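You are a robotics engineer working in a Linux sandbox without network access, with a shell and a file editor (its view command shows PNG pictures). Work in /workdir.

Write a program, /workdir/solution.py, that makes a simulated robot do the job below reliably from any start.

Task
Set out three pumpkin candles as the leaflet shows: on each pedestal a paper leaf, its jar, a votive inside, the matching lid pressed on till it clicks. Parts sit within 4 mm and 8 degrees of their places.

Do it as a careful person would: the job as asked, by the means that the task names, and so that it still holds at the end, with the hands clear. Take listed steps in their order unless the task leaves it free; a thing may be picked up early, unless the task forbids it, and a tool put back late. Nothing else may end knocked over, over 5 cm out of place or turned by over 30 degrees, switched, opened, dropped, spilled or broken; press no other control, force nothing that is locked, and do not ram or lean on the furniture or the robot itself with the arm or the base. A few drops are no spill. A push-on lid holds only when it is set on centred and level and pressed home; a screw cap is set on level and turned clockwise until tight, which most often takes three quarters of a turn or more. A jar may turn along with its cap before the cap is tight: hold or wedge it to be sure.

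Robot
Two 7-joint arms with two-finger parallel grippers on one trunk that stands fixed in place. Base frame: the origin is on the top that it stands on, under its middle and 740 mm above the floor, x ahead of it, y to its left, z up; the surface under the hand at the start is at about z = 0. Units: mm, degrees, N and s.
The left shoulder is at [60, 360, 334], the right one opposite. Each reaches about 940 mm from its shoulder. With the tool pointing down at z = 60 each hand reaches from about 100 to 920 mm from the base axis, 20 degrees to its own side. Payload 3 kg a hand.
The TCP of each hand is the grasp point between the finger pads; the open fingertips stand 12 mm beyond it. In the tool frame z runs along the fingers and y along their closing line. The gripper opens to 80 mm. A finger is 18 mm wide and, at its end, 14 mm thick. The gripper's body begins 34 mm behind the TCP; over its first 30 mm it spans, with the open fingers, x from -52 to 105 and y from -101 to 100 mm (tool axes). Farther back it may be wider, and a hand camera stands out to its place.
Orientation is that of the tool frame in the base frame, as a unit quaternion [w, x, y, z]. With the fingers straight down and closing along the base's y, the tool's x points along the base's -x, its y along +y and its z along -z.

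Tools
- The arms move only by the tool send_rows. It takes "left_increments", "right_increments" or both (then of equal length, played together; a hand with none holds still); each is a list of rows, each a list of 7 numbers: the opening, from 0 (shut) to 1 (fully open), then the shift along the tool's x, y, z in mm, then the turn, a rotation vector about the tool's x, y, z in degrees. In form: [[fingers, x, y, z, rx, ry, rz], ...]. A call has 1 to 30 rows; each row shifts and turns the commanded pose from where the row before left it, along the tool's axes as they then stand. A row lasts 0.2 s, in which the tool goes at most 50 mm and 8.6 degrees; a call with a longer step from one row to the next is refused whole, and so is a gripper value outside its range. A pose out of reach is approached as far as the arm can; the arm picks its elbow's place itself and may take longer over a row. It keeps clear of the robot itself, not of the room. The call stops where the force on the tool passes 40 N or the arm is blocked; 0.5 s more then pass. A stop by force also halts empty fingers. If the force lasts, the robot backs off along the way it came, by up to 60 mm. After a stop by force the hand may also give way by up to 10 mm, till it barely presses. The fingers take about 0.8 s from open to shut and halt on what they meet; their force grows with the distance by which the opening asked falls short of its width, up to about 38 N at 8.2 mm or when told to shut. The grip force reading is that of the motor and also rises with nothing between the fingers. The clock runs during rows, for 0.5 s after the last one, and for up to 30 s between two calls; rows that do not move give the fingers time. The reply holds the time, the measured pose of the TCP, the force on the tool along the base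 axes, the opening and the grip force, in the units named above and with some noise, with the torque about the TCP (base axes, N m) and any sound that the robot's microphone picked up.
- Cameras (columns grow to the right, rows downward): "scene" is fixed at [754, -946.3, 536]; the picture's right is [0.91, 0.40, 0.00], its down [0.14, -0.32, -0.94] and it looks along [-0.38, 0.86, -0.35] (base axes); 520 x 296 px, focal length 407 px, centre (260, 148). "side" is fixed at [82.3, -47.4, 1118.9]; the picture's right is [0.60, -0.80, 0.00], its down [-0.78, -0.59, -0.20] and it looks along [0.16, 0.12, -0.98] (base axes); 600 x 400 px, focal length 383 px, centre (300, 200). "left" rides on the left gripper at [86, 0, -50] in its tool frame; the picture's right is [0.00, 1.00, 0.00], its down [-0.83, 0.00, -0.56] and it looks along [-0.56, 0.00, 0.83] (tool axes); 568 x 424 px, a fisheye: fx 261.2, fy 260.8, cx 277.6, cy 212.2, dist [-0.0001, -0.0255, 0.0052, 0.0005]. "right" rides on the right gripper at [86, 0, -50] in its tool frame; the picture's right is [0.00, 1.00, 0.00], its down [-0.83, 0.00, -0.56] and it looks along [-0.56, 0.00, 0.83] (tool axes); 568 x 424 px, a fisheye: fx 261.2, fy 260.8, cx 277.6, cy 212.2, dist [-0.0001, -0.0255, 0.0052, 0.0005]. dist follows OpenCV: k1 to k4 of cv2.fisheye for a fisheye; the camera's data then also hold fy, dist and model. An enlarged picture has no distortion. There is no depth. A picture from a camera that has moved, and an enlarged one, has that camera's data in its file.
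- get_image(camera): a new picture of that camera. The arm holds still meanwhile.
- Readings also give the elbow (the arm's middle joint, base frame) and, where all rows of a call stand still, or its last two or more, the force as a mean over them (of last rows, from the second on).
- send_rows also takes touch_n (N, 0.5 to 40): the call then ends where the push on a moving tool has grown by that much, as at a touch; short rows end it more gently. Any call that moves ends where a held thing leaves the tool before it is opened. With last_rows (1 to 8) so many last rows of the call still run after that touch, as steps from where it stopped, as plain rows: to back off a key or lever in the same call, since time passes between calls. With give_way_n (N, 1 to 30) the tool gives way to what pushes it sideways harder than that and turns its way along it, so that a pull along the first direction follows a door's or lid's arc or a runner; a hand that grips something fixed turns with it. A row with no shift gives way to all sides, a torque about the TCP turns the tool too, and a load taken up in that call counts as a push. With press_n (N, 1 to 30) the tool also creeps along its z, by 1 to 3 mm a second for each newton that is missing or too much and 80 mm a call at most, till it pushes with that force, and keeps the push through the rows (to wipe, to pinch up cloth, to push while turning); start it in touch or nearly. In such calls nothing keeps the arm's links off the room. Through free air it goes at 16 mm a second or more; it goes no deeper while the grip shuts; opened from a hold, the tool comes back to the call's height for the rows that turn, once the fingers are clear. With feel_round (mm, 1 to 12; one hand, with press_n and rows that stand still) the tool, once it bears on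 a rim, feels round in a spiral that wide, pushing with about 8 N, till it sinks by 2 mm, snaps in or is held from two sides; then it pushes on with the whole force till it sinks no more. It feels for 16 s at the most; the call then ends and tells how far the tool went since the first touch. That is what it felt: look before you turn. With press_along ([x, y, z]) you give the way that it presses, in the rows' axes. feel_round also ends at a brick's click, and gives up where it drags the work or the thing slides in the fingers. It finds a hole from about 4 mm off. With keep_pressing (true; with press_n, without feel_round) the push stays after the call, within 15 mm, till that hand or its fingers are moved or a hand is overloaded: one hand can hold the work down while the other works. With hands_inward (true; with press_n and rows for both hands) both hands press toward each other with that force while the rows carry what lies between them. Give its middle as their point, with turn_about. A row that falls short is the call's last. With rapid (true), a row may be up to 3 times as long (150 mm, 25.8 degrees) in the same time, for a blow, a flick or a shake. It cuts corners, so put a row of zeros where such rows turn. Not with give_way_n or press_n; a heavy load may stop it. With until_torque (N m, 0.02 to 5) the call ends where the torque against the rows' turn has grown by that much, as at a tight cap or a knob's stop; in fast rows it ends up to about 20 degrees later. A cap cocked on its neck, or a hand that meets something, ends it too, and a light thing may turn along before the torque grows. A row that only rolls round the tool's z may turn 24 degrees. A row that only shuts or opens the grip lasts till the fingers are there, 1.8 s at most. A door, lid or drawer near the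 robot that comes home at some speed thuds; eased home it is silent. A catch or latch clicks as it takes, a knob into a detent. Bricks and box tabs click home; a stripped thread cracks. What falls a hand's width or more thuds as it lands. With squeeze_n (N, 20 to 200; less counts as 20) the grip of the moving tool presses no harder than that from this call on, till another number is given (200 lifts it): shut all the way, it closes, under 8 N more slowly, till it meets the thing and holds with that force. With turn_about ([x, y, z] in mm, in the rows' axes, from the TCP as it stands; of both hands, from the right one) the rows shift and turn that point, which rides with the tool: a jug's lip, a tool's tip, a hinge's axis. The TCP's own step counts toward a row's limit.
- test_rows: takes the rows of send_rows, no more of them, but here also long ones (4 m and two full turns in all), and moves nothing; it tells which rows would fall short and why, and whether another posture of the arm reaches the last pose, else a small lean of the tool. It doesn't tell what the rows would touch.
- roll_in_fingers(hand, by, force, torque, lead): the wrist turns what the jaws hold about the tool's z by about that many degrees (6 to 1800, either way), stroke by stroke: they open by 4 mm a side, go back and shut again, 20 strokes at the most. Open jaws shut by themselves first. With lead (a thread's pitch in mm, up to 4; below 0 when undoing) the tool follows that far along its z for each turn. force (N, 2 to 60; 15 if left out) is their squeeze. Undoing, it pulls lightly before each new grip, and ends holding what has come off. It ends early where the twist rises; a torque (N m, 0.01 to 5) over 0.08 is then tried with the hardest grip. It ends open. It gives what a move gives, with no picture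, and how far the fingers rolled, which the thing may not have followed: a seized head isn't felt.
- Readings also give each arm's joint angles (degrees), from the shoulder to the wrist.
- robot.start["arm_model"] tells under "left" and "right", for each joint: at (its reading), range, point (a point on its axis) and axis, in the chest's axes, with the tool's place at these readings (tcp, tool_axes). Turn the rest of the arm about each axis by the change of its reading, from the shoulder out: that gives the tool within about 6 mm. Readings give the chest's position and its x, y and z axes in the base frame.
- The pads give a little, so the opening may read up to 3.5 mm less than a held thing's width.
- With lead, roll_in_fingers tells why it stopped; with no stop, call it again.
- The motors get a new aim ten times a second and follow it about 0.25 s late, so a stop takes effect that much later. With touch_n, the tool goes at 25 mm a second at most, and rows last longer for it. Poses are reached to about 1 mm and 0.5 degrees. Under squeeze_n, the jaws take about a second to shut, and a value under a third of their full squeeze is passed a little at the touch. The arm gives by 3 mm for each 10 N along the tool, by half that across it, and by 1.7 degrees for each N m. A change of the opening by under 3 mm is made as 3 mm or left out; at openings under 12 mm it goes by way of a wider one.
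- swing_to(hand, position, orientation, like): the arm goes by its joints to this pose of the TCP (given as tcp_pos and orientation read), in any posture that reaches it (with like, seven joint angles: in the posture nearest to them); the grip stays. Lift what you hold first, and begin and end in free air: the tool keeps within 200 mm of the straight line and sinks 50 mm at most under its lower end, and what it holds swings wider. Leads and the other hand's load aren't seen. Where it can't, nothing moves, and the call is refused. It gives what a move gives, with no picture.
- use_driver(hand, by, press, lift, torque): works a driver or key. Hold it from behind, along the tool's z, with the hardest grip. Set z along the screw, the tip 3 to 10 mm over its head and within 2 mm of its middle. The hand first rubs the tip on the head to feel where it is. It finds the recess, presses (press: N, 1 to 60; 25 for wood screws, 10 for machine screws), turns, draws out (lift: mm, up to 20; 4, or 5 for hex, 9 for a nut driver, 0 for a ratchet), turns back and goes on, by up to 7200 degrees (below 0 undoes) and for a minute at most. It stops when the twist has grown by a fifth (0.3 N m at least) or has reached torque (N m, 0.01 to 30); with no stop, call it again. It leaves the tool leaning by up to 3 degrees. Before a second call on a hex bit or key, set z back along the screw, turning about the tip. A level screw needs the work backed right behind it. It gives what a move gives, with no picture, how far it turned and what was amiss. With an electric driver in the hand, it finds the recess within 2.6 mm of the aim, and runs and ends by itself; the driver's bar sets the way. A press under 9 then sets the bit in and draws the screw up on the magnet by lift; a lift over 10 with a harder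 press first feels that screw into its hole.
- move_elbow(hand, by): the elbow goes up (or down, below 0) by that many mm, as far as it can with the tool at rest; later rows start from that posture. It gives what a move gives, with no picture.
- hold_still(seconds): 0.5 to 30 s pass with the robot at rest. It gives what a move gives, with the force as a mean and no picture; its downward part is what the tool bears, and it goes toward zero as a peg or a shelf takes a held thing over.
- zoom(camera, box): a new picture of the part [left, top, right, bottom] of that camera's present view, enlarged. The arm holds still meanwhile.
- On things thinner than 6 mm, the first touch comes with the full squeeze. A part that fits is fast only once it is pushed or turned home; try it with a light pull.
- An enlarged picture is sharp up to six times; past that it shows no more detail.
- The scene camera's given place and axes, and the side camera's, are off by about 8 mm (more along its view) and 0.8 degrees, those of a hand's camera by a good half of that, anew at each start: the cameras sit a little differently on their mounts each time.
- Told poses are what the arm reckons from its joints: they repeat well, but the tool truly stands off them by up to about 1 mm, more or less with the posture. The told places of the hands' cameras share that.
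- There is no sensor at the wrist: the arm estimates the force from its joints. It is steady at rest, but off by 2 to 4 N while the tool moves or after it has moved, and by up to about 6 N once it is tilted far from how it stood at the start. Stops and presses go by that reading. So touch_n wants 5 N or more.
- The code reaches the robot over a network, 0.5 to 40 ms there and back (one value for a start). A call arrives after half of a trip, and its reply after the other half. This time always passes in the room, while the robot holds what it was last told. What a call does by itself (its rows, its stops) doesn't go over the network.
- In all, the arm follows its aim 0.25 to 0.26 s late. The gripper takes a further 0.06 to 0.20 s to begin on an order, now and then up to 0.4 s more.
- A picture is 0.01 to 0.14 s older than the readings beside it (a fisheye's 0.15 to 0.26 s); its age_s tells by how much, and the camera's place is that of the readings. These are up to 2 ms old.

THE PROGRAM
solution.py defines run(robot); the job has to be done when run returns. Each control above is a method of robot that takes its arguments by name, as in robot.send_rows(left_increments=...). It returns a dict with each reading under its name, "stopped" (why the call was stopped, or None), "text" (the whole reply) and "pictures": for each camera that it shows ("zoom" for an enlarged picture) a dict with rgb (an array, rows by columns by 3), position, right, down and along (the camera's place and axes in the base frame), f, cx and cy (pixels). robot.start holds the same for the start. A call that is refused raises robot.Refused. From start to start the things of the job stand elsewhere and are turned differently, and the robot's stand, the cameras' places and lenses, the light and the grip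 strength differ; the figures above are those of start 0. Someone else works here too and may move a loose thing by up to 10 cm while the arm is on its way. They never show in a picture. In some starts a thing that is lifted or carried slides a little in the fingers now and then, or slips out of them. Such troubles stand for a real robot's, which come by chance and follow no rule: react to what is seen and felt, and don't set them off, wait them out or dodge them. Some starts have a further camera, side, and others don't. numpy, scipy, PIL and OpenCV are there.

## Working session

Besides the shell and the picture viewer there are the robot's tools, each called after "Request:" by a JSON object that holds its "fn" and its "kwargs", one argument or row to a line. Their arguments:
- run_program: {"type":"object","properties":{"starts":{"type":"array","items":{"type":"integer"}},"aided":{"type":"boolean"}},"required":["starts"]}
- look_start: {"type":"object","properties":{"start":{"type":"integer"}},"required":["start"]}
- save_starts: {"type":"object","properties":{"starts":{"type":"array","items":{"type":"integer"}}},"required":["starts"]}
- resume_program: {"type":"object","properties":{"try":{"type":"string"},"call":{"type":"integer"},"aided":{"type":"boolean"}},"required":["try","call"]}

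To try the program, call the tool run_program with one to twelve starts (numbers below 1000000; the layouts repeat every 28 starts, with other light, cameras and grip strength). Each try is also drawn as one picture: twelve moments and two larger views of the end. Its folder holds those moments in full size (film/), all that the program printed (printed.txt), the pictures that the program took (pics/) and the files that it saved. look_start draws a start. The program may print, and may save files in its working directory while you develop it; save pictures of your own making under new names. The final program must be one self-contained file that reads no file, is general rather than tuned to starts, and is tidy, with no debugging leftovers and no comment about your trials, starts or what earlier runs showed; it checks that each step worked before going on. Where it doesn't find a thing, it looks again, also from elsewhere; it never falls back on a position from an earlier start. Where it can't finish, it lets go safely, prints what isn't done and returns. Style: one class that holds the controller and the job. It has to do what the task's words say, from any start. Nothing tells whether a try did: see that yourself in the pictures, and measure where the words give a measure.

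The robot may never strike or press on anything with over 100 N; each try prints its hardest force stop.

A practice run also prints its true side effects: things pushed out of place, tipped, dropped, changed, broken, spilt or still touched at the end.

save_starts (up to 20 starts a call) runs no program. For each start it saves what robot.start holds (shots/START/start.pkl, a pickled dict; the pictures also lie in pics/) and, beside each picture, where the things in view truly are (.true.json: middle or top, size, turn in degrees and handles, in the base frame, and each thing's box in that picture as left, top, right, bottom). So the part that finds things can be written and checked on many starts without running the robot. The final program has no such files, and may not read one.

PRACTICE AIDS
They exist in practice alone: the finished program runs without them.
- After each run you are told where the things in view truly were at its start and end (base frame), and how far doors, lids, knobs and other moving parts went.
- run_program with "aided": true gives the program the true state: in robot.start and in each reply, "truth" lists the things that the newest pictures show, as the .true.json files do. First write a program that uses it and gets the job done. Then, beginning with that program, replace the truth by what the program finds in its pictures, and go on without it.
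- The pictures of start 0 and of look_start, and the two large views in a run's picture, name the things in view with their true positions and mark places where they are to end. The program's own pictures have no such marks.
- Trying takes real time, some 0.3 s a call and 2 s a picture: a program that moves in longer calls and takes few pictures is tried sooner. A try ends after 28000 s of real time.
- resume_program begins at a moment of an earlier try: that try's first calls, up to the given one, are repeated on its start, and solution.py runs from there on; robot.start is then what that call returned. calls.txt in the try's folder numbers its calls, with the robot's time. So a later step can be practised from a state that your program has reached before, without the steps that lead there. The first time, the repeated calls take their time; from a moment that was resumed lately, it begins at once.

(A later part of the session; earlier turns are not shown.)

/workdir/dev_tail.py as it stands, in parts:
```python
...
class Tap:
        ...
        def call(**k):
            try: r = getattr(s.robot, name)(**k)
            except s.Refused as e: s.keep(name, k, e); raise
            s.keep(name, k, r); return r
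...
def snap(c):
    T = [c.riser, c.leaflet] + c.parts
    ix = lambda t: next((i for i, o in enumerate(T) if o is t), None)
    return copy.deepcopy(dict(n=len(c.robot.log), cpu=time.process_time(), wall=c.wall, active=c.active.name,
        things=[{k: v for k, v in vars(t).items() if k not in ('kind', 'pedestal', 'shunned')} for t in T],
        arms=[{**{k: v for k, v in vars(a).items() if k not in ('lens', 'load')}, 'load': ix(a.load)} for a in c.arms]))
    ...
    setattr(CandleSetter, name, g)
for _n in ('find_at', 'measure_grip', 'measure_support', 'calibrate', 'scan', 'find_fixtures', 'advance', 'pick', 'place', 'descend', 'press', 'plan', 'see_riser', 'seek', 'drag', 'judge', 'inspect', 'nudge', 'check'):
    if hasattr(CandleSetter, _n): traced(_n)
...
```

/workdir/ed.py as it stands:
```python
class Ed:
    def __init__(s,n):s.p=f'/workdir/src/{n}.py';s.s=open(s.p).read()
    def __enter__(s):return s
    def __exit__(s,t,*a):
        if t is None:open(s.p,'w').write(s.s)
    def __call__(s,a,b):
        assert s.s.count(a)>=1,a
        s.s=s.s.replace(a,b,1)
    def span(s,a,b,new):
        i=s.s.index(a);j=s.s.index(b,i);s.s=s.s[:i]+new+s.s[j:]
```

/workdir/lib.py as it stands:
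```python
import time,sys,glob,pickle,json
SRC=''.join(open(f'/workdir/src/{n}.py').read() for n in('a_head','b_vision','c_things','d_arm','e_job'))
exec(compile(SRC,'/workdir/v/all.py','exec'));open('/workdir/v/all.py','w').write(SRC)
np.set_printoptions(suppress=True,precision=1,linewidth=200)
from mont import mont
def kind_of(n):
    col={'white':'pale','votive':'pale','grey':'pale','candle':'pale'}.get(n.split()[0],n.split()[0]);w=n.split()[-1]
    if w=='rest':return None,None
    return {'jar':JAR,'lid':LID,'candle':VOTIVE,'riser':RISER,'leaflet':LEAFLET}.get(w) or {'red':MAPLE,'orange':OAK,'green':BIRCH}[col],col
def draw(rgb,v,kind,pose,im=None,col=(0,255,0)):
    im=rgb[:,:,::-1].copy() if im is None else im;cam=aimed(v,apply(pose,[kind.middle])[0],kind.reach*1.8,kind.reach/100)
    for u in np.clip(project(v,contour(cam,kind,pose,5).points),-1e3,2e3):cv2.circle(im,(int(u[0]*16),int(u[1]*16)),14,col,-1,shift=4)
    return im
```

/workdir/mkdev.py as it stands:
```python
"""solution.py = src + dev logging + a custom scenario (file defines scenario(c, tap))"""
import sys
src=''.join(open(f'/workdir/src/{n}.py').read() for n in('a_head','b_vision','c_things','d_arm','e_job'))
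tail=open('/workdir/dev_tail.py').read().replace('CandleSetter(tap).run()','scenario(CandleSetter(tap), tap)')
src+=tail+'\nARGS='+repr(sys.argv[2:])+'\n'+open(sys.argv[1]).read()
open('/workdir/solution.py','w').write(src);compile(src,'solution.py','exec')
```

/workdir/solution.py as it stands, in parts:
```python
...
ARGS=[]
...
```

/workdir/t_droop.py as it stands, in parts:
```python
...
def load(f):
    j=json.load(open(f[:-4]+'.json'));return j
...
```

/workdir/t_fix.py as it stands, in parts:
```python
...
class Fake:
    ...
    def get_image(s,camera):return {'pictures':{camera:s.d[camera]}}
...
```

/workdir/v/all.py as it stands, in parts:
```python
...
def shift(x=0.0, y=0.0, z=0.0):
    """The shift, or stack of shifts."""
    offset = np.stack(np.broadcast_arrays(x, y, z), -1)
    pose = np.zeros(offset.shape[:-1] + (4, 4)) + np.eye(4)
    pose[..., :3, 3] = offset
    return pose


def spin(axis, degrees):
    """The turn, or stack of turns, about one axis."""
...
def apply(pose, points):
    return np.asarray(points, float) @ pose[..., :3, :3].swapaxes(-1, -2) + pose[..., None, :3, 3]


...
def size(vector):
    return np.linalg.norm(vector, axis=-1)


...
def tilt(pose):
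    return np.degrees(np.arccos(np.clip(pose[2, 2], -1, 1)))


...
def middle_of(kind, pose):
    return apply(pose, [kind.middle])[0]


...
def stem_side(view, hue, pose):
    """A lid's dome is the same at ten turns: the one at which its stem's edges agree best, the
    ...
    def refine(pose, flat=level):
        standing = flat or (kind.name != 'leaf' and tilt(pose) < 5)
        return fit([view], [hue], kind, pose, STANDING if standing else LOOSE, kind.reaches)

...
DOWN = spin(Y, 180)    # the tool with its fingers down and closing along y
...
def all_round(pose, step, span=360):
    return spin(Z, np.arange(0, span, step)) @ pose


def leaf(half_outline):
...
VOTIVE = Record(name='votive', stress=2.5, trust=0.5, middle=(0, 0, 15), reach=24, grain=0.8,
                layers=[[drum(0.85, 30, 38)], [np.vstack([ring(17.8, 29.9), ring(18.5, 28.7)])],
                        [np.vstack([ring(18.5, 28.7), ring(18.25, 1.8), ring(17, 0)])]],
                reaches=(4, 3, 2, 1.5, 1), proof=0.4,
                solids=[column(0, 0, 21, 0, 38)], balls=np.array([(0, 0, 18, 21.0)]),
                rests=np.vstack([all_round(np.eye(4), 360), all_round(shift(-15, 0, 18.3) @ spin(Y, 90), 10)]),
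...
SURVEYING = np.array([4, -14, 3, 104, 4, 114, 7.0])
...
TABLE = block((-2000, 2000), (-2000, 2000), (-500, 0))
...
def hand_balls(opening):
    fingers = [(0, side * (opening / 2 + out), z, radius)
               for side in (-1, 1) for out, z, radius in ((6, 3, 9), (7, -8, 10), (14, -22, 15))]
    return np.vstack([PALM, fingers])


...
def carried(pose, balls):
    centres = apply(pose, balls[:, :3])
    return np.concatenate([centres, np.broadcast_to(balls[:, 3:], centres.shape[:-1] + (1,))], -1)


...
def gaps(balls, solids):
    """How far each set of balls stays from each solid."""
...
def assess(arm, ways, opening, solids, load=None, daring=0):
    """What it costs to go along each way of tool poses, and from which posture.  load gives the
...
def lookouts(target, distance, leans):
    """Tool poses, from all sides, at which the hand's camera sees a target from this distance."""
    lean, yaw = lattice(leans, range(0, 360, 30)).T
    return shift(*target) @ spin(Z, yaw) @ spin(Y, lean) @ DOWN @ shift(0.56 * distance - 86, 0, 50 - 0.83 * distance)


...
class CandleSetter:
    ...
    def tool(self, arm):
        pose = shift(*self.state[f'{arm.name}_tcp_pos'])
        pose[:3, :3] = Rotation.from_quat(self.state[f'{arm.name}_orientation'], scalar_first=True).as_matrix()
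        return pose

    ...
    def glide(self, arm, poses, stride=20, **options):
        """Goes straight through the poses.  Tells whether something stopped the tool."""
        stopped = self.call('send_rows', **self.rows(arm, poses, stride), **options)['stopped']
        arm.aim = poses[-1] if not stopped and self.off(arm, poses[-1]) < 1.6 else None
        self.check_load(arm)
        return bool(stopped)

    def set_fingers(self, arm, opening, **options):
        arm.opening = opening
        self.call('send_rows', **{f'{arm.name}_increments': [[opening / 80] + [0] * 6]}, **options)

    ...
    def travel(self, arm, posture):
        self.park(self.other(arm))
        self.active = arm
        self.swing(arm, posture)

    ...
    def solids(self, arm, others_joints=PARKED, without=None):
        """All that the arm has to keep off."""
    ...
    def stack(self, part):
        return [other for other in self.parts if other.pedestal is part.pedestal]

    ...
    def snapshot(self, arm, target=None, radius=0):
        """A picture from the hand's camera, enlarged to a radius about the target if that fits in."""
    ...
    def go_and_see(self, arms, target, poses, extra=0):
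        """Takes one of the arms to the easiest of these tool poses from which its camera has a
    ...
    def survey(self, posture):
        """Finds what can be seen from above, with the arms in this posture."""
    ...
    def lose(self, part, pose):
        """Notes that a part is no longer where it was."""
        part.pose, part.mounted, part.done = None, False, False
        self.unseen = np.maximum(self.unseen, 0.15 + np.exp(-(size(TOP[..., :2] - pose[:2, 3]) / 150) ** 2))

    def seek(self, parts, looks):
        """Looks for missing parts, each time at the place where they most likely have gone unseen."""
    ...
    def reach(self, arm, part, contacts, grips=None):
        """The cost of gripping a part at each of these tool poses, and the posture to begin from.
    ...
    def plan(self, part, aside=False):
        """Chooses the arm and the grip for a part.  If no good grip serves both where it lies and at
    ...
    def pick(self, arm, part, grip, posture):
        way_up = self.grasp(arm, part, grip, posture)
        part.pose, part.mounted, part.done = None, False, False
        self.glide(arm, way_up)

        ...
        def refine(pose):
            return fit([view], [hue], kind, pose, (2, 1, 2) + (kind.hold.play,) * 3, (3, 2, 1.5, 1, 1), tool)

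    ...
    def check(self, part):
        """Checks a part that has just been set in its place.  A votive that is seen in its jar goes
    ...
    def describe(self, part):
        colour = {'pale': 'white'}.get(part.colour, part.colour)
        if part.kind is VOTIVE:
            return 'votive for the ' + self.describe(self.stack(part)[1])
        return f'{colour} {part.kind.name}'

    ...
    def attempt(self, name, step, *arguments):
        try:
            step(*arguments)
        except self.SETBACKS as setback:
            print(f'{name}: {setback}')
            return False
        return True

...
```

```bash
cd /workdir && python - <<'EOF'
from ed import Ed
import re
with Ed('c_things') as r:
    r('''LID = Record(name='lid',''','''TOPPLED = shift(z=15.2) @ spin(Y, -130) @ spin(Z, -18) @ shift(z=-20)    # a lid that lies on its stem and two lobes
ON_EDGE = shift(z=20) @ spin(Y, -48) @ spin(Z, -18) @ shift(z=-8)        # and one that will settle upright
ACROSS_THE_DOME = Record(width=52, squeeze=20, play=8.0, opening=80,
                         grips=(shift(z=8) @ spin(Z, 18) @ spin(Y, np.arange(64, 170, 4))[:, None]
                                @ all_round(DOWN, 180) @ shift(z=-2)).reshape(-1, 4, 4))
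LID = Record(name='lid',''')
    r('''             rests=all_round(np.eye(4), 12), turns=all_round(np.eye(4), 360),
             hold=hold(3,''','''             rests=np.vstack([all_round(np.eye(4), 12), all_round(TOPPLED, 10)]), turns=all_round(np.eye(4), 360),
             hold=hold(3,''')
with Ed('b_vision') as r:
    r('''    if kind is LID:
        return refine(stem_side(view, hue, best.pose))
''','''    if kind is LID and tilt(best.pose) < 90:
        return refine(stem_side(view, hue, best.pose))
    if kind is LID:    # how it has rolled does not matter
        best.pose = best.pose @ spin(Z, np.degrees(np.arctan2(best.pose[2, 1], best.pose[2, 0])) - 18)
''')
with Ed('e_job') as r:
    r.s=r.s.replace('part.kind.hold','part.hold').replace('handle.kind.hold','handle.hold').replace('(kind.hold.play,)','(arm.load.hold.play,)')
    r('''        self.parts = [Record(kind=stack[level][0], colour=stack[level][1], pedestal=pedestal, level=level,
                             pose=None, mounted=False, done=False, staged=False,
''','''        self.parts = [Record(kind=stack[level][0], colour=stack[level][1], pedestal=pedestal, level=level,
                             hold=stack[level][0].hold, pose=None, mounted=False, done=False, staged=False,
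''')
    r('''    def way_out(self, part):''','''    def plan_righting(self, part):
        """Chooses the arm and the grip for a toppled lid.  It is turned as far as the table lets the
        hand, and set on its edge; if there is no room for such a grip, it is first moved into the open."""
        grips, edges, choices = part.hold.grips, self.spots(part, ON_EDGE), []
        for arm in self.arms:
            takes, begin = self.reach(arm, part, part.pose @ grips, grips)
            for k in np.flatnonzero(np.isfinite(takes)):
                leave = self.reach(arm, part, edges[0] @ grips[k], grips[k])[0].min()
                choices.append(Record(arm=arm, grip=grips[k], posture=begin[k], cost=takes[k] + min(leave, 25),
                                      spots=edges if np.isfinite(leave) else None))
        choice = min(choices, key=lambda c: c.cost, default=None)
        if choice and not choice.spots:
            choice.spots = self.spots(part, part.pose)
        return choice

    def way_out(self, part):''')
    r('''            self.check(part)
        else:
            part.staged = True''','''            self.check(part)
        elif part.hold is ACROSS_THE_DOME:
            self.lose(part, target)
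        else:
            part.staged = True''')
    r('''        choice = self.plan(part, aside)
''','''        toppled = part.kind is LID and tilt(part.pose) > 90
        part.hold = ACROSS_THE_DOME if toppled else part.kind.hold
        choice = self.plan_righting(part) if toppled else self.plan(part, aside)
''')
EOF
sed -i "s/if k not in ('kind', 'pedestal', 'shunned')/if k not in ('kind', 'pedestal', 'shunned', 'hold')/; s/'press', 'plan', /'press', 'plan', 'plan_righting', /" dev_tail.py
cat > s_drop.py <<'EOF'
def true_of(c, tap, part, near):
    r = tap.get_image(camera=c.active.name); w = {'pale': 'white'}.get(part.colour, part.colour)
    T = [t for t in r['truth'] if (t['name'].startswith(w) and t['name'].endswith(part.kind.name)) or (part.kind is VOTIVE and 'votive' in t['name'])]
    return min(T, key=lambda t: size(np.array(t['centre']) - near), default=None)
def topple(c, tap, part, rng, turn):
    c.seek([part], 4); ch = c.plan(part, True); arm = ch.arm; c.pick(arm, part, ch.grip, ch.posture)
    S, _ = c.spots(part, np.eye(4)); S = S[rng.choice(len(S), 600)]; h = rng.uniform(25, 90, 600)
    P = S @ shift(z=h) @ spin(Y, rng.uniform(*turn, 600)) @ spin(Z, rng.uniform(0, 360, 600)) @ shift(z=-20)
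    cost, begin = assess(arm, (P @ arm.grip)[:, None], 60, c.solids(arm)); k = np.argmin(cost + h / 10)
    c.travel(arm, begin[k]); arm.load = None; c.set_fingers(arm, 80); c.call('hold_still', seconds=2)
    c.glide(arm, [shift(z=60) @ c.tool(arm) @ shift(z=-50)])
    mid = P[k][:3, 3] * [1, 1, 0] + [0, 0, 15]
    c.go_and_see(c.arms, mid, lookouts(mid, 300, (20,))); t = true_of(c, tap, part, mid)
    print('dropped', c.describe(part), round(h[k]), t and (t['centre'], t['tilt']))
    if t:
        mid = np.array(t['centre']); seen = []
        for d, l in ((180, -10), (400, 20), (180, 50)):
            L = lookouts(mid, d, (l,))
            try: a = c.go_and_see(c.arms, mid, L, rng.uniform(0, 8, len(L))); c.snapshot(a, mid, 100)
            except RuntimeError as e: pass
    c.lose(part, shift(*mid))
def scenario(c, tap):
    rng = np.random.default_rng(int(abs(tap.start['left_tcp_pos'][0]) * 10))
    c.survey(SURVEYING); c.seek(c.parts, 10)
    c.raised = [leaf.pose[:3, 3] for leaf in c.parts[:3] if leaf.pose is not None]
    level = int(ARGS[0])
    for part in c.parts[3 * level:3 * level + 3]:
        c.attempt('topple', topple, c, tap, part, rng, (95, 130))
        for n in range(6):
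            if not c.attempt('seek', c.seek, [part], 4) or part.pose is None: print('not found'); break
            t = true_of(c, tap, part, part.pose[:3, 3])
            print(' seen', middle_of(part.kind, part.pose).round(), round(tilt(part.pose)), t and (t['centre'], t['tilt']))
            if tilt(part.pose) < 20: break
            c.attempt('right', c.advance, part, True)
            if c.active.load: c.attempt('down', c.put_down, c.active, None)
EOF
python mkdev.py s_drop.py 3; python - <<'EOF'
from lib import *
pts=np.vstack(sum(LID.layers,[]))
print(apply(TOPPLED,pts)[:,2].min(),apply(ON_EDGE,pts)[:,2].min())
G=ACROSS_THE_DOME.grips
a=gaps(carried(TOPPLED@G,hand_balls(80)),[TABLE])[:,0];b=gaps(carried(ON_EDGE@G,hand_balls(80)),[TABLE])[:,0]
for k in range(len(G)):
    if min(a[k],b[k])>-4:print(64+4*(k//2),k%2,a[k].round(1),b[k].round(1),(TOPPLED@G[k])[2,3].round(1))
EOF
```

```text
-0.2558196791896208 0.05288738563689499
68 1 -0.4 10.1 23.9
72 1 5.2 9.9 24.0
76 1 10.2 2.8 24.1
100 0 2.2 9.8 24.6
104 0 9.3 4.8 24.7
108 0 13.0 -0.2 24.8
```

Request:
{"fn": "run_program", "kwargs": {
  "starts": [1302,1307,1316],
  "aided": true
}}

```text
start 1302: the program ran to its end; ended at 256 s after 187 calls; force stops 0; side effects: pc lid1 broken; pc lid2 broken; picture: runs/036_start1302/film.png
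truly, at the start (base frame, mm): grey candle riser middle [347.0, 95.0, 38.0], turned -91.0 degrees; red maple paper leaf middle [583.0, 434.0, 27.0], turned -135.0 degrees; white pumpkin jar middle [135.0, 11.0, 24.0], turned 164.0 degrees; votive candle middle [400.0, -216.0, 19.0], turned 36.0 degrees; orange oak paper leaf middle [195.0, 260.0, 14.0], turned -119.0 degrees; blue pumpkin jar middle [472.0, 0.0, 24.0], turned -134.0 degrees; votive candle middle [177.0, -202.0, 19.0], turned 56.0 degrees; green birch paper leaf middle [415.0, 426.0, 30.0], turned -102.0 degrees; orange pumpkin jar middle [233.0, -78.0, 24.0], turned -60.0 degrees; votive candle middle [236.0, 114.0, 19.0], turned 104.0 degrees; white jar lid middle [77.0, -97.0, 25.0], turned 178.0 degrees; blue jar lid middle [390.0, -333.0, 25.0], turned -97.0 degrees; orange jar lid middle [389.0, -142.0, 25.0], turned 104.0 degrees; candle leaflet middle [667.0, 54.0, 133.0], turned -94.0 degrees
truly, at the end (base frame, mm): grey candle riser middle [347.0, 95.0, 38.0], turned -91.0 degrees; red maple paper leaf middle [583.0, 434.0, 27.0], turned -135.0 degrees; white pumpkin jar middle [135.0, 11.0, 24.0], turned 164.0 degrees; votive candle middle [400.0, -216.0, 19.0], turned 36.0 degrees; orange oak paper leaf middle [195.0, 260.0, 14.0], turned -119.0 degrees; blue pumpkin jar middle [472.0, 0.0, 24.0], turned -134.0 degrees; votive candle middle [177.0, -202.0, 19.0], turned 56.0 degrees; green birch paper leaf middle [415.0, 426.0, 30.0], turned -102.0 degrees; orange pumpkin jar middle [233.0, -78.0, 24.0], turned -60.0 degrees; votive candle middle [236.0, 114.0, 19.0], turned 104.0 degrees; white jar lid middle [600.0, -287.0, 25.0], turned -130.0 degrees; blue jar lid middle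 [-7423.0, -8591.0, -60737.0], turned -124.0 degrees; orange jar lid middle [-9387.0, -8621.0, -60746.0], turned 20.0 degrees; leaf rest middle [420.0, 430.0, 8.0], turned -104.0 degrees
dropped white lid 81 ([600.0, -287.0, 25.0], 0)
 seen [ 600. -287.   20.] 0 ([600.0, -287.0, 25.0], 0)
dropped orange lid 34 ([-9387.0, -8621.0, -60746.0], 103)
not found
dropped blue lid 67 ([-7423.0, -8591.0, -60737.0], 83)
not found

start 1307: the program ran to its end; ended at 259 s after 187 calls; force stops 0; side effects: pc lid0 broken; pc lid2 broken; picture: runs/036_start1307/film.png
truly, at the start (base frame, mm): grey candle riser middle [217.0, 241.0, 38.0], turned -87.0 degrees; red maple paper leaf middle [517.0, 612.0, 24.0], turned 145.0 degrees; white pumpkin jar middle [132.0, -129.0, 24.0], turned 64.0 degrees; votive candle middle [416.0, -189.0, 19.0], turned -120.0 degrees; orange oak paper leaf middle [106.0, 518.0, 22.0], turned -9.0 degrees; blue pumpkin jar middle [364.0, 301.0, 24.0], turned 113.0 degrees; votive candle middle [415.0, -53.0, 19.0], turned 84.0 degrees; green birch paper leaf middle [319.0, 584.0, 26.0], turned 96.0 degrees; orange pumpkin jar middle [63.0, 208.0, 24.0], turned 177.0 degrees; votive candle middle [79.0, 50.0, 19.0], turned -99.0 degrees; white jar lid middle [333.0, -86.0, 25.0], turned 55.0 degrees; blue jar lid middle [179.0, -234.0, 25.0], turned 137.0 degrees; orange jar lid middle [360.0, 77.0, 25.0], turned 40.0 degrees; candle leaflet middle [556.0, 217.0, 133.0], turned -89.0 degrees; leaf rest middle [329.0, 539.0, 8.0], turned -80.0 degrees
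truly, at the end (base frame, mm): grey candle riser middle [217.0, 241.0, 38.0], turned -87.0 degrees; red maple paper leaf middle [517.0, 612.0, 24.0], turned 145.0 degrees; white pumpkin jar middle [132.0, -129.0, 24.0], turned 64.0 degrees; votive candle middle [416.0, -189.0, 19.0], turned -120.0 degrees; orange oak paper leaf middle [106.0, 518.0, 22.0], turned -9.0 degrees; blue pumpkin jar middle [364.0, 301.0, 24.0], turned 113.0 degrees; votive candle middle [415.0, -53.0, 19.0], turned 84.0 degrees; green birch paper leaf middle [319.0, 584.0, 26.0], turned 96.0 degrees; orange pumpkin jar middle [63.0, 208.0, 24.0], turned 177.0 degrees; votive candle middle [79.0, 50.0, 19.0], turned -99.0 degrees; white jar lid middle [-5524.0, -8455.0, -60728.0], turned -179.0 degrees; blue jar lid middle [256.0, -306.0, 25.0], turned -25.0 degrees; orange jar lid middle [-9514.0, -8461.0, -60723.0], turned 136.0 degrees
dropped white lid 29 ([-5524.0, -8455.0, -60728.0], 62)
not found
dropped orange lid 50 ([-9514.0, -8461.0, -60723.0], 46)
seek: the arm found no way there
not found
dropped blue lid 83 ([256.0, -306.0, 25.0], 0)
 seen [ 256. -305.   20.] 0 ([256.0, -306.0, 25.0], 0)

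start 1316: the program ran to its end; ended at 310 s after 245 calls; force stops 0; side effects: pc lid0 broken; pc lid1 broken; picture: runs/036_start1316/film.png
truly, at the start (base frame, mm): grey candle riser middle [307.0, 115.0, 38.0], turned -82.0 degrees; red maple paper leaf middle [457.0, 587.0, 25.0], turned 130.0 degrees; white pumpkin jar middle [160.0, 246.0, 24.0], turned 56.0 degrees; votive candle middle [123.0, 124.0, 19.0], turned 7.0 degrees; orange oak paper leaf middle [89.0, 584.0, 23.0], turned 135.0 degrees; blue pumpkin jar middle [526.0, -145.0, 24.0], turned 133.0 degrees; votive candle middle [156.0, -117.0, 19.0], turned -82.0 degrees; green birch paper leaf middle [210.0, 399.0, 14.0], turned -90.0 degrees; orange pumpkin jar middle [431.0, 440.0, 24.0], turned 61.0 degrees; votive candle middle [296.0, -121.0, 19.0], turned 30.0 degrees; white jar lid middle [491.0, 211.0, 25.0], turned 132.0 degrees; blue jar lid middle [628.0, -141.0, 25.0], turned 16.0 degrees; orange jar lid middle [473.0, -10.0, 25.0], turned 5.0 degrees; candle leaflet middle [660.0, 176.0, 133.0], turned -94.0 degrees
truly, at the end (base frame, mm): grey candle riser middle [307.0, 115.0, 38.0], turned -82.0 degrees; red maple paper leaf middle [457.0, 587.0, 25.0], turned 130.0 degrees; white pumpkin jar middle [160.0, 246.0, 24.0], turned 56.0 degrees; votive candle middle [123.0, 124.0, 19.0], turned 7.0 degrees; orange oak paper leaf middle [89.0, 584.0, 23.0], turned 135.0 degrees; blue pumpkin jar middle [526.0, -145.0, 24.0], turned 133.0 degrees; votive candle middle [156.0, -117.0, 19.0], turned -82.0 degrees; green birch paper leaf middle [210.0, 399.0, 14.0], turned -90.0 degrees; orange pumpkin jar middle [431.0, 440.0, 24.0], turned 61.0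 degrees; votive candle middle [296.0, -121.0, 19.0], turned 30.0 degrees; white jar lid middle [-5417.0, -8477.0, -60734.0], turned 26.0 degrees; blue jar lid middle [-7390.0, -8518.0, -60735.0], turned -127.0 degrees; orange jar lid middle [427.0, -57.0, 25.0], turned 7.0 degrees
dropped white lid 84 ([-5417.0, -8477.0, -60734.0], 77)
 seen [452. 365.  13.] 132 ([-5417.0, -8477.0, -60734.0], 77)
right: no grip reaches it
 seen [538. 424.  14.] 133 ([-5417.0, -8477.0, -60734.0], 77)
right: the white lid is not where it was
not found
topple: the fingers did not close on it
 seen [473.  -9.  20.] 0 ([427.0, -57.0, 25.0], 0)
dropped blue lid 39 ([-7390.0, -8518.0, -60735.0], 79)
not found
```

```bash
cd /workdir && ls && wc -l src/* && diff -r src src_033 | head -300
```

```text
__pycache__
base.py
cal0.npy
cal20.npy
conv.py
dev_tail.py
ed.py
kin.py
leaves.pkl
lib.py
lids.pkl
m_birch.py
m_col.py
m_col2.py
m_collect.py
m_env.py
m_eye.py
m_goal.py
m_goal2.py
m_jar.py
m_leaf.py
m_leaf2.py
m_pad.py
m_pad2.py
m_parts.py
m_ris.py
m_riser.py
m_shape.py
m_stalk.py
m_vot.py
mk.py
mkdev.py
mkreplay.py
mont.py
mounts.pkl
pc.py
pics
pk.py
route.pkl
routes.pkl
rp.py
runs
s_drop.py
s_peek.py
sc.py
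self.pkl
shapes0.py
shots
sol_033.py
solution.py
src
src_014
src_027
src_030
src_033
start0
sv.py
t_188.py
t_234.py
t_bias.py
t_cal.py
t_dbg.py
t_de.py
t_down.py
t_drag.py
t_droop.py
t_ev.py
t_fix.py
t_grip.py
t_grip2.py
t_ik.py
t_judge.py
t_leaflet.py
t_leaflet2.py
t_lf3.py
t_lf4.py
t_lid.py
t_lid2.py
t_lid3.py
t_lidgrip.py
t_lie.py
t_moved.py
t_near.py
t_ov.py
t_ov2.py
t_ov3.py
t_pl.py
t_plan.py
t_post.py
t_pre.py
t_probe.py
t_q.py
t_rand.py
t_rb.py
t_rec.py
t_ref.py
t_rel.py
t_rel2.py
t_rest.py
t_route.py
t_route2.py
t_route3.py
t_route4.py
t_scan.py
t_self.py
t_self2.py
t_self3.py
t_self4.py
t_self5.py
t_shape.py
t_show.py
t_slip.py
t_stat.py
t_stem.py
t_swing.py
t_swing2.py
t_tight.py
t_top.py
t_trace.py
t_track.py
t_txt.py
t_vis.py
t_vot.py
t_wall.py
t_why.py
tp.sh
tr.py
v
views_jar.pkl
views_leaf.pkl
views_lid.pkl
views_votive.pkl
vis.py
vs.py
x_lid.py
  148 src/a_head.py
  323 src/b_vision.py
  122 src/c_things.py
  245 src/d_arm.py
  888 src/e_job.py
 1726 total
diff -r src/b_vision.py src_033/b_vision.py
307c307
<     if kind is LID and tilt(best.pose) < 90:
---
>     if kind is LID:
309,310d308
<     if kind is LID:    # how it has rolled does not matter
<         best.pose = best.pose @ spin(Z, np.degrees(np.arctan2(best.pose[2, 1], best.pose[2, 0])) - 18)
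diff -r src/c_things.py src_033/c_things.py
87,91d86
< TOPPLED = shift(z=15.2) @ spin(Y, -130) @ spin(Z, -18) @ shift(z=-20)    # a lid that lies on its stem and two lobes
< ON_EDGE = shift(z=20) @ spin(Y, -48) @ spin(Z, -18) @ shift(z=-8)        # and one that will settle upright
< ACROSS_THE_DOME = Record(width=52, squeeze=20, play=8.0, opening=80,
<                          grips=(shift(z=8) @ spin(Z, 18) @ spin(Y, np.arange(64, 170, 4))[:, None]
<                                 @ all_round(DOWN, 180) @ shift(z=-2)).reshape(-1, 4, 4))
98c93
<              rests=np.vstack([all_round(np.eye(4), 12), all_round(TOPPLED, 10)]), turns=all_round(np.eye(4), 360),
---
>              rests=all_round(np.eye(4), 12), turns=all_round(np.eye(4), 360),
diff -r src/e_job.py src_033/e_job.py
33c33
<                              hold=stack[level][0].hold, pose=None, mounted=False, done=False, staged=False,
---
>                              pose=None, mounted=False, done=False, staged=False,
92c92
<         if part and ('left the tool' in str(self.state['stopped']) or self.width(arm) < 0.55 * part.hold.width):
---
>         if part and ('left the tool' in str(self.state['stopped']) or self.width(arm) < 0.55 * part.kind.hold.width):
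426c426
<         cost, begin = assess(arm, ways, part.hold.opening, self.solids(arm, without=part), load, part.daring)
---
>         cost, begin = assess(arm, ways, part.kind.hold.opening, self.solids(arm, without=part), load, part.daring)
461c461
<         grips = part.hold.grips
---
>         grips = part.kind.hold.grips
483c483
<         for grips in part.hold.sets:
---
>         for grips in part.kind.hold.sets:
508,522d507
<     def plan_righting(self, part):
<         """Chooses the arm and the grip for a toppled lid.  It is turned as far as the table lets the
<         hand, and set on its edge; if there is no room for such a grip, it is first moved into the open."""
<         grips, edges, choices = part.hold.grips, self.spots(part, ON_EDGE), []
<         for arm in self.arms:
<             takes, begin = self.reach(arm, part, part.pose @ grips, grips)
<             for k in np.flatnonzero(np.isfinite(takes)):
<                 leave = self.reach(arm, part, edges[0] @ grips[k], grips[k])[0].min()
<                 choices.append(Record(arm=arm, grip=grips[k], posture=begin[k], cost=takes[k] + min(leave, 25),
<                                       spots=edges if np.isfinite(leave) else None))
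<         choice = min(choices, key=lambda c: c.cost, default=None)
<         if choice and not choice.spots:
<             choice.spots = self.spots(part, part.pose)
<         return choice
< 
527c512
<         poses, coarse = shift(*steps.T) @ part.pose, part.hold.sets[0]
---
>         poses, coarse = shift(*steps.T) @ part.pose, part.kind.hold.sets[0]
539c524
<         if gaps(carried(way, hand_balls(part.hold.opening)), self.solids(arm, without=part)).min() < -2.5:
---
>         if gaps(carried(way, hand_balls(part.kind.hold.opening)), self.solids(arm, without=part)).min() < -2.5:
546c531
<         row = [part.hold.opening / 80, *(step_between(tool, contact).reshape(2, 3) @ tool[:3, :3]).ravel()]
---
>         row = [part.kind.hold.opening / 80, *(step_between(tool, contact).reshape(2, 3) @ tool[:3, :3]).ravel()]
577c562
<         self.set_fingers(arm, part.hold.opening)
---
>         self.set_fingers(arm, part.kind.hold.opening)
590c575
<             cost += gaps(carried(FINGERTIPS, hand_balls(part.hold.opening)), part.kind.solids[-1:])[:, 0] < 5
---
>             cost += gaps(carried(FINGERTIPS, hand_balls(part.kind.hold.opening)), part.kind.solids[-1:])[:, 0] < 5
610c595
<         hold = part.hold
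---
>         hold = part.kind.hold
630c615
<         self.set_fingers(arm, part.hold.opening)
---
>         self.set_fingers(arm, part.kind.hold.opening)
647c632
<             grips = handle.hold.sets[fine]
---
>             grips = handle.kind.hold.sets[fine]
670c655
<             return fit([view], [hue], kind, pose, (2, 1, 2) + (arm.load.hold.play,) * 3, (3, 2, 1.5, 1, 1), tool)
---
>             return fit([view], [hue], kind, pose, (2, 1, 2) + (kind.hold.play,) * 3, (3, 2, 1.5, 1, 1), tool)
730,731d714
<         elif part.hold is ACROSS_THE_DOME:
<             self.lose(part, target)
825,827c808
<         toppled = part.kind is LID and tilt(part.pose) > 90
<         part.hold = ACROSS_THE_DOME if toppled else part.kind.hold
<         choice = self.plan_righting(part) if toppled else self.plan(part, aside)
---
>         choice = self.plan(part, aside)
```

```bash
cd /workdir && cat src/a_head.py src/c_things.py
```

```text
"""Sets out three pumpkin candles on the riser, as the leaflet shows.

Units are mm, degrees and N.  A pose is a 4 x 4 matrix in the base frame.
"""
from itertools import product
from types import SimpleNamespace as Record

import cv2
import numpy as np
from numpy.linalg import inv
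from scipy.ndimage import gaussian_filter1d
from scipy.sparse.csgraph import dijkstra
from scipy.spatial.distance import cdist
from scipy.spatial.transform import Rotation


# ---------------------------------------------------------------- geometry

X, Y, Z = 0, 1, 2


def shift(x=0.0, y=0.0, z=0.0):
    """The shift, or stack of shifts."""
    offset = np.stack(np.broadcast_arrays(x, y, z), -1)
    pose = np.zeros(offset.shape[:-1] + (4, 4)) + np.eye(4)
    pose[..., :3, 3] = offset
    return pose


def spin(axis, degrees):
    """The turn, or stack of turns, about one axis."""
    angle = np.radians(degrees)
    i, j = (axis + 1) % 3, (axis + 2) % 3
    pose = np.zeros(np.shape(angle) + (4, 4)) + np.eye(4)
    pose[..., i, i] = pose[..., j, j] = np.cos(angle)
    pose[..., j, i], pose[..., i, j] = np.sin(angle), -np.sin(angle)
    return pose


def apply(pose, points):
    return np.asarray(points, float) @ pose[..., :3, :3].swapaxes(-1, -2) + pose[..., None, :3, 3]


def nudged(pose, step):
    """The pose shifted by step[:3] and turned about its origin by the rotation vector step[3:]."""
    moved = pose.copy()
    moved[:3, 3] += step[:3]
    moved[:3, :3] = Rotation.from_rotvec(step[3:], degrees=True).as_matrix() @ pose[:3, :3]
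    return moved


def step_between(start, end):
    """The step that nudges one pose onto another."""
    turn = Rotation.from_matrix(end[..., :3, :3] @ start[..., :3, :3].swapaxes(-1, -2))
    return np.concatenate([end[..., :3, 3] - start[..., :3, 3], turn.as_rotvec(degrees=True)], -1)


def size(vector):
    return np.linalg.norm(vector, axis=-1)


def unit(vector):
    return vector / np.maximum(size(vector), 1e-9)[..., None]


def heading(pose):
    return np.degrees(np.arctan2(pose[1, 0], pose[0, 0]))


def tilt(pose):
    return np.degrees(np.arccos(np.clip(pose[2, 2], -1, 1)))


def nearest(poses, pose):
    """Of some poses, the one that is turned least from this."""
    return poses[size(step_between(poses, pose)[:, 3:]).argmin()]


def lattice(*axes):
    return np.stack(np.meshgrid(*axes, indexing='ij'), -1).reshape(-1, len(axes)).astype(float)


def ring(radius, z, x=0.0, count=48):
    angle = np.linspace(0, 2 * np.pi, count, endpoint=False)
    return np.column_stack([x + radius * np.cos(angle), radius * np.sin(angle), np.full(count, z)])


def drum(radius, low, high, x=0.0):
    return np.vstack([ring(radius, low, x), ring(radius, high, x)])


def lobed(radius, z, dent):
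    """A ring of ten lobes, from crease to crease; the first lobe points along x."""
    angle = np.radians(np.arange(-18, 342, 6))
    swell = radius * (1 - dent * (1 - np.abs(np.cos(5 * angle))))
    return np.column_stack([swell * np.cos(angle), swell * np.sin(angle), np.full(60, z)])


def pumpkin(profile, dent):
    """The ten convex wedges of a pumpkin with this (radius, height) profile."""
    wedge = [lobed(radius, z, dent)[:7] for radius, z in profile] + [[(0, 0, z) for _, z in profile]]
    return list(apply(spin(Z, np.arange(0, 360, 36)), np.vstack(wedge)))


def tube(path, sides):
    """The convex pieces of a stalk along (x, z, radius) stations."""
    path = np.array(path, float)
    lean = np.degrees(np.arctan2(np.gradient(path[:, 0]), np.gradient(path[:, 1])))
    rings = [apply(shift(x, 0, z) @ spin(Y, a), ring(r, 0, count=sides)) for (x, z, r), a in zip(path, lean)]
    return [np.vstack(pair) for pair in zip(rings, rings[1:])]


def block(xs, ys, zs, frame=np.eye(4)):
    """A solid is a box in a frame of its own, its upright edges rounded out by a radius."""
    low, high = np.array([xs, ys, zs], float).T
    return Record(frame=frame @ shift(*(low + high) / 2), half=(high - low) / 2, radius=0.0)


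def column(x, y, radius, low, high, frame=np.eye(4)):
    return Record(frame=frame @ shift(x, y, (low + high) / 2), half=np.array([0, 0, (high - low) / 2]),
                  radius=radius)


def placed(solids, pose):
    return [Record(frame=pose @ s.frame, half=s.half, radius=s.radius) for s in solids]


def bulk(solid):
    """Points whose hull is the solid."""
    box = lattice(*[np.unique(np.linspace(-h, h, 7)) for h in solid.half])
    return apply(solid.frame, (box[:, None] + np.unique(ring(solid.radius, 0, count=16), axis=0)).reshape(-1, 3))


def distance(solid, points):
    """Signed distance of points from a solid."""
    def outside(a, b):
        return np.sqrt(np.maximum(a, 0) ** 2 + np.maximum(b, 0) ** 2) + np.minimum(np.maximum(a, b), 0)

    local = solid.frame[:3, :3].T @ (points.reshape(-1, 3) - solid.frame[:3, 3]).T
    x, y, z = (np.abs(local) - solid.half[:, None]).astype(np.float32)
    return outside(outside(x, y) - solid.radius, z).reshape(points.shape[:-1])


def beads(start, end, radius, count):
    """A row of balls, each (x, y, z, radius)."""
    return np.column_stack([np.linspace(start, end, count), np.full(count, radius)])


# ---------------------------------------------------------------- the things
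#
# A kind of thing has, in its own frame (z up, the origin under its middle):
#   layers    pieces whose outlines show in a picture, the topmost first
#   stress    what the first layer's edges count, and trust: what its colour counts
#   middle, reach, grain    a ball about it, and the size of the detail that tells it
#   reaches   how far each round of a fit looks for its edges
#   proof     the quality of fit that shows it to be there
#   solids    what the arm must keep off, and balls: the same while it is carried
#   rests     the ways it may lie on the table, about its middle
#   turns     the turns about z that leave it the same
#   hold      the ways to grip it

DOWN = spin(Y, 180)    # the tool with its fingers down and closing along y
LEANS = (0, 15, -15, 30, -24, 45, -33, 58, -45, 74, 90)
BY_THE_FOOT = [(90, 3), (100, 3), (-90, 3), (-95, 3), (-100, 3), (-105, 3), (-120, 6), (-135, 6)]    # of what lies


def hold(x, tip, width, squeeze, leans, more=(), askew=0.0, behind=0.0, slant=0.0, play=1.5):
    """Grips with the fingertips tip mm above the thing's foot, from all sides and at these leans,
    which raise the camera when above zero; more lists further pairs of lean and tip.  askew is the
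    cost of closing along x instead of y, behind that of having the camera on the side of -x.
    The fingers close squarely on a stem that slants toward x, and it turns by about play in them.
    The grips come as a coarse set and, for tight spots, as a fine one."""
    sets = []
    for chosen, step in ((leans, 18), (range(min(leans), max(leans), 7), 6)):
        stances = np.array([(lean, tip) for lean in chosen] + list(more))
        stance, yaw = lattice(range(len(stances)), range(0, 360, step)).T
        lean, low = stances[stance.astype(int)].T
        across = np.sin(np.radians(yaw))
        height = low + 12 * np.abs(np.cos(np.radians(lean))) + 9 * np.abs(np.sin(np.radians(lean)))
        grips = shift(x, 0, height) @ spin(Z, yaw) @ spin(X, slant * across) @ spin(Y, lean) @ DOWN
        cost = (lean / 30) ** 2 + 0.3 * (lean < 0) + 2 * (yaw % 18 > 0)
        sets.append(Record(grips=grips, stance=stance, yaw=yaw,
                           cost=cost + askew * across ** 2 + behind * (np.abs(yaw - 180) > 90)))
    return Record(sets=sets, grips=sets[0].grips, width=width, squeeze=squeeze, play=play, opening=min(80, width + 28))


FINGERTIPS = np.vstack([hold(x, 1, 0, 0, LEANS[:4]).grips for x in (0, 20, 40)])    # on a leaf's blade


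def all_round(pose, step, span=360):
    return spin(Z, np.arange(0, span, step)) @ pose


def leaf(half_outline):
    half = np.reshape(half_outline, (-1, 2))
    outline = np.vstack([half, half[-2:0:-1] * [1, -1]]).astype(np.float32)
    blade = np.column_stack([outline, np.full(len(outline), 1.2)])
    root = half[-1, 0]
    stalk = tube([(root + x, z, 2) for x, z in ((0.3, 2), (-4.2, 4), (-6.6, 9), (-8.1, 17), (-8.8, 25.7))], 12)
    return Record(name='leaf', layers=[stalk, [blade]], stress=2.0, trust=2.0, middle=(0, 0, 0), reach=75, grain=2.5,
                  reaches=(12, 10, 8, 6, 4, 3, 2, 1.5, 1), proof=0.57,
                  solids=[column(-12, 0, 50, -1, 2), column(18, 0, 50, -1, 2), column(root - 6, 0, 8, 0, 29)],
                  balls=lattice((-50, -25, 0, 25, 50), (-35, 0, 35), [0], [16]),
                  rests=all_round(shift(z=8), 12), turns=all_round(np.eye(4), 360),
                  hold=hold(root - 8.2, 10, 3.5, 20, LEANS[:8], askew=10.0, behind=0.5, play=5.0))


MAPLE = leaf([61.3, 0, 35.4, 11.1, 34.7, 19.4, 6.4, 12.6, 16.7, 27.9, 11.6, 34.2, 16.8, 54.2, -7.3, 40.4, -16.4, 43,
              -27.5, 23.6, -34.9, 31.1, -56.5, 37.4, -48, 19.1, -49.5, 0])
OAK = leaf([68.3, 0, 67.6, 4.4, 64, 9.6, 60.6, 11, 51, 12.3, 46.3, 15.9, 46.4, 18.8, 51.2, 27.5, 50.9, 30.8, 46, 34.2,
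            41.6, 34.2, 38, 32.3, 31.1, 25.6, 27.1, 25.3, 22.4, 29.3, 22.1, 32.2, 24, 43, 22.5, 46.6, 19.8, 47.9,
            14.5, 47.9, 9.5, 45.8, 6.3, 41.1, 3.5, 32.8, 0, 28.9, -5.9, 28.2, -7.8, 30.5, -9.3, 41.3, -11.6, 42.9,
            -14.6, 43, -20, 40.8, -23.2, 37.9, -27, 25.3, -29.3, 20.9, -32.6, 18.4, -34.4, 19.3, -36.7, 24.2,
            -41.5, 27, -46.4, 24.8, -49.3, 20.7, -52, 12.1, -58.7, 4.2, -59.3, 0])
BIRCH = leaf([67.6, 0, 65.6, 3.1, 60.2, 3.2, 58.6, 6.8, 53.5, 7.1, 51.9, 11, 47, 11.7, 45.4, 15.9, 40.6, 16.6, 39,
              20.9, 34.2, 21.7, 32.6, 25.9, 27.9, 26.7, 26.2, 31, 21.4, 31.7, 19.5, 35.8, 14.6, 36.5, 12.4, 40.4,
              7.5, 40.7, 5.2, 44, 0.2, 43.9, -2.5, 46.5, -7.5, 45.9, -10.6, 47.8, -15.7, 46.4, -19, 47.5, -23.6,
              45.4, -26.9, 45.4, -34.3, 41.7, -40.9, 36.1, -49.2, 24.7, -52.5, 17, -54.4, 9, -54.3, 0])
JAR = Record(name='jar', stress=1.0, trust=0.5, middle=(0, 0, 24), reach=36, grain=1.0,
             layers=[[ring(20.7, 47.4)], [lobed(26.7, 48.3, 0.083)],
                     pumpkin([(20.8, 0.3), (24.4, 3), (27.3, 8), (29.6, 16), (30.3, 26), (29.7, 36), (28.2, 43),
                              (26.7, 48.3)], 0.083)],
             reaches=(4, 3, 2, 1.5, 1), proof=0.4,
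             solids=[column(0, 0, 32, 0, 48)], balls=np.array([(0, 0, 24, 35.0)]),
             rests=np.vstack([all_round(np.eye(4), 9, 36),
                              all_round(shift(-24, 0, 27) @ spin(Y, 87) @ spin(Z, 18), 10)]),
             turns=all_round(np.eye(4), 36), hold=hold(0, 20, 57.5, 20, LEANS, BY_THE_FOOT))
VOTIVE = Record(name='votive', stress=2.5, trust=0.5, middle=(0, 0, 15), reach=24, grain=0.8,
                layers=[[drum(0.85, 30, 38)], [np.vstack([ring(17.8, 29.9), ring(18.5, 28.7)])],
                        [np.vstack([ring(18.5, 28.7), ring(18.25, 1.8), ring(17, 0)])]],
                reaches=(4, 3, 2, 1.5, 1), proof=0.4,
                solids=[column(0, 0, 21, 0, 38)], balls=np.array([(0, 0, 18, 21.0)]),
                rests=np.vstack([all_round(np.eye(4), 360), all_round(shift(-15, 0, 18.3) @ spin(Y, 90), 10)]),
                turns=all_round(np.eye(4), 18), hold=hold(0, 19.5, 36, 20, LEANS, BY_THE_FOOT))
TOPPLED = shift(z=15.2) @ spin(Y, -130) @ spin(Z, -18) @ shift(z=-20)    # a lid that lies on its stem and two lobes
ON_EDGE = shift(z=20) @ spin(Y, -48) @ spin(Z, -18) @ shift(z=-8)        # and one that will settle upright
ACROSS_THE_DOME = Record(width=52, squeeze=20, play=8.0, opening=80,
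                         grips=(shift(z=8) @ spin(Z, 18) @ spin(Y, np.arange(64, 170, 4))[:, None]
                                @ all_round(DOWN, 180) @ shift(z=-2)).reshape(-1, 4, 4))
LID = Record(name='lid', stress=2.5, trust=0.5, middle=(0, 0, 20), reach=32, grain=0.9,
             layers=[tube([(0, 20.5, 7), (0, 26, 5.2), (0.85, 33, 4.75), (2.5, 40, 4.9), (6.7, 44.2, 5)], 5),
                     pumpkin([(26.4, 6.6), (26.5, 9), (25.6, 13), (23.1, 16.5), (18.8, 19.5), (13.6, 22)], 0.07)
                     + [drum(18.8, 0, 7)]],
             reaches=(4, 3, 2, 1.5, 1), proof=0.4,
             solids=[column(0, 0, 29, 0, 22), column(2, 0, 11, 22, 51)], balls=np.array([(0, 0, 18, 29.0)]),
             rests=np.vstack([all_round(np.eye(4), 12), all_round(TOPPLED, 10)]), turns=all_round(np.eye(4), 360),
             hold=hold(3, 24.5, 9.2, 200, LEANS, askew=6.0, slant=17.0))

# The leaflet's plan, by pedestal: its place along the riser and its height, the leaf with its
# colour, its turn and how far its middle lies beyond the pedestal's, and the jar's colour.
PLAN = [Record(x=-135, top=40, leaf=MAPLE, leaf_colour='red', turn=-105, beyond=3.0, colour='pale'),
        Record(x=135, top=56, leaf=BIRCH, leaf_colour='green', turn=-70, beyond=3.7, colour='orange'),
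        Record(x=0, top=75, leaf=OAK, leaf_colour='orange', turn=-80, beyond=1.7, colour='blue')]

# The two large things are found by points that lie inside them and in a fringe about them.
RISER = Record(name='riser', stress=1.0, trust=0.5, middle=(0, 0, 30), reach=200, grain=3.0,
               layers=[[drum(42, p.top - 8, p.top, p.x) for p in PLAN], [lattice((-185, 185), (-55, 55), (0, 18))]],
               solids=[block((-188, 188), (-58, 58), (0, 19))] + [column(p.x, 0, 44, 0, p.top) for p in PLAN],
               inside=lattice(np.linspace(-165, 165, 7), (-38, 0, 38), [20]),
               fringe=np.vstack([lattice(np.linspace(-165, 165, 7), (-78, 78), [10]),
                                 lattice((-212, 212), (-35, -12, 12, 35), [10])]))
SHEET = shift(y=-95) @ spin(X, -30)
LEAFLET = Record(name='leaflet', stress=1.0, trust=2.0, middle=(0, -10, 130), reach=260,
                 layers=[[apply(SHEET, lattice((-210, 210), [0], (0, 306)))]],
                 solids=[block((-224, 224), (-15, 175), (-10, 320), SHEET)],
                 inside=apply(SHEET, lattice(np.linspace(-190, 190, 7), [0], (18, 70, 130))),
                 fringe=np.vstack([lattice(np.linspace(-190, 190, 7), [-118], [0]),
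                                   apply(SHEET, lattice((-235, 235), [0], (15, 50, 90)))]))
```

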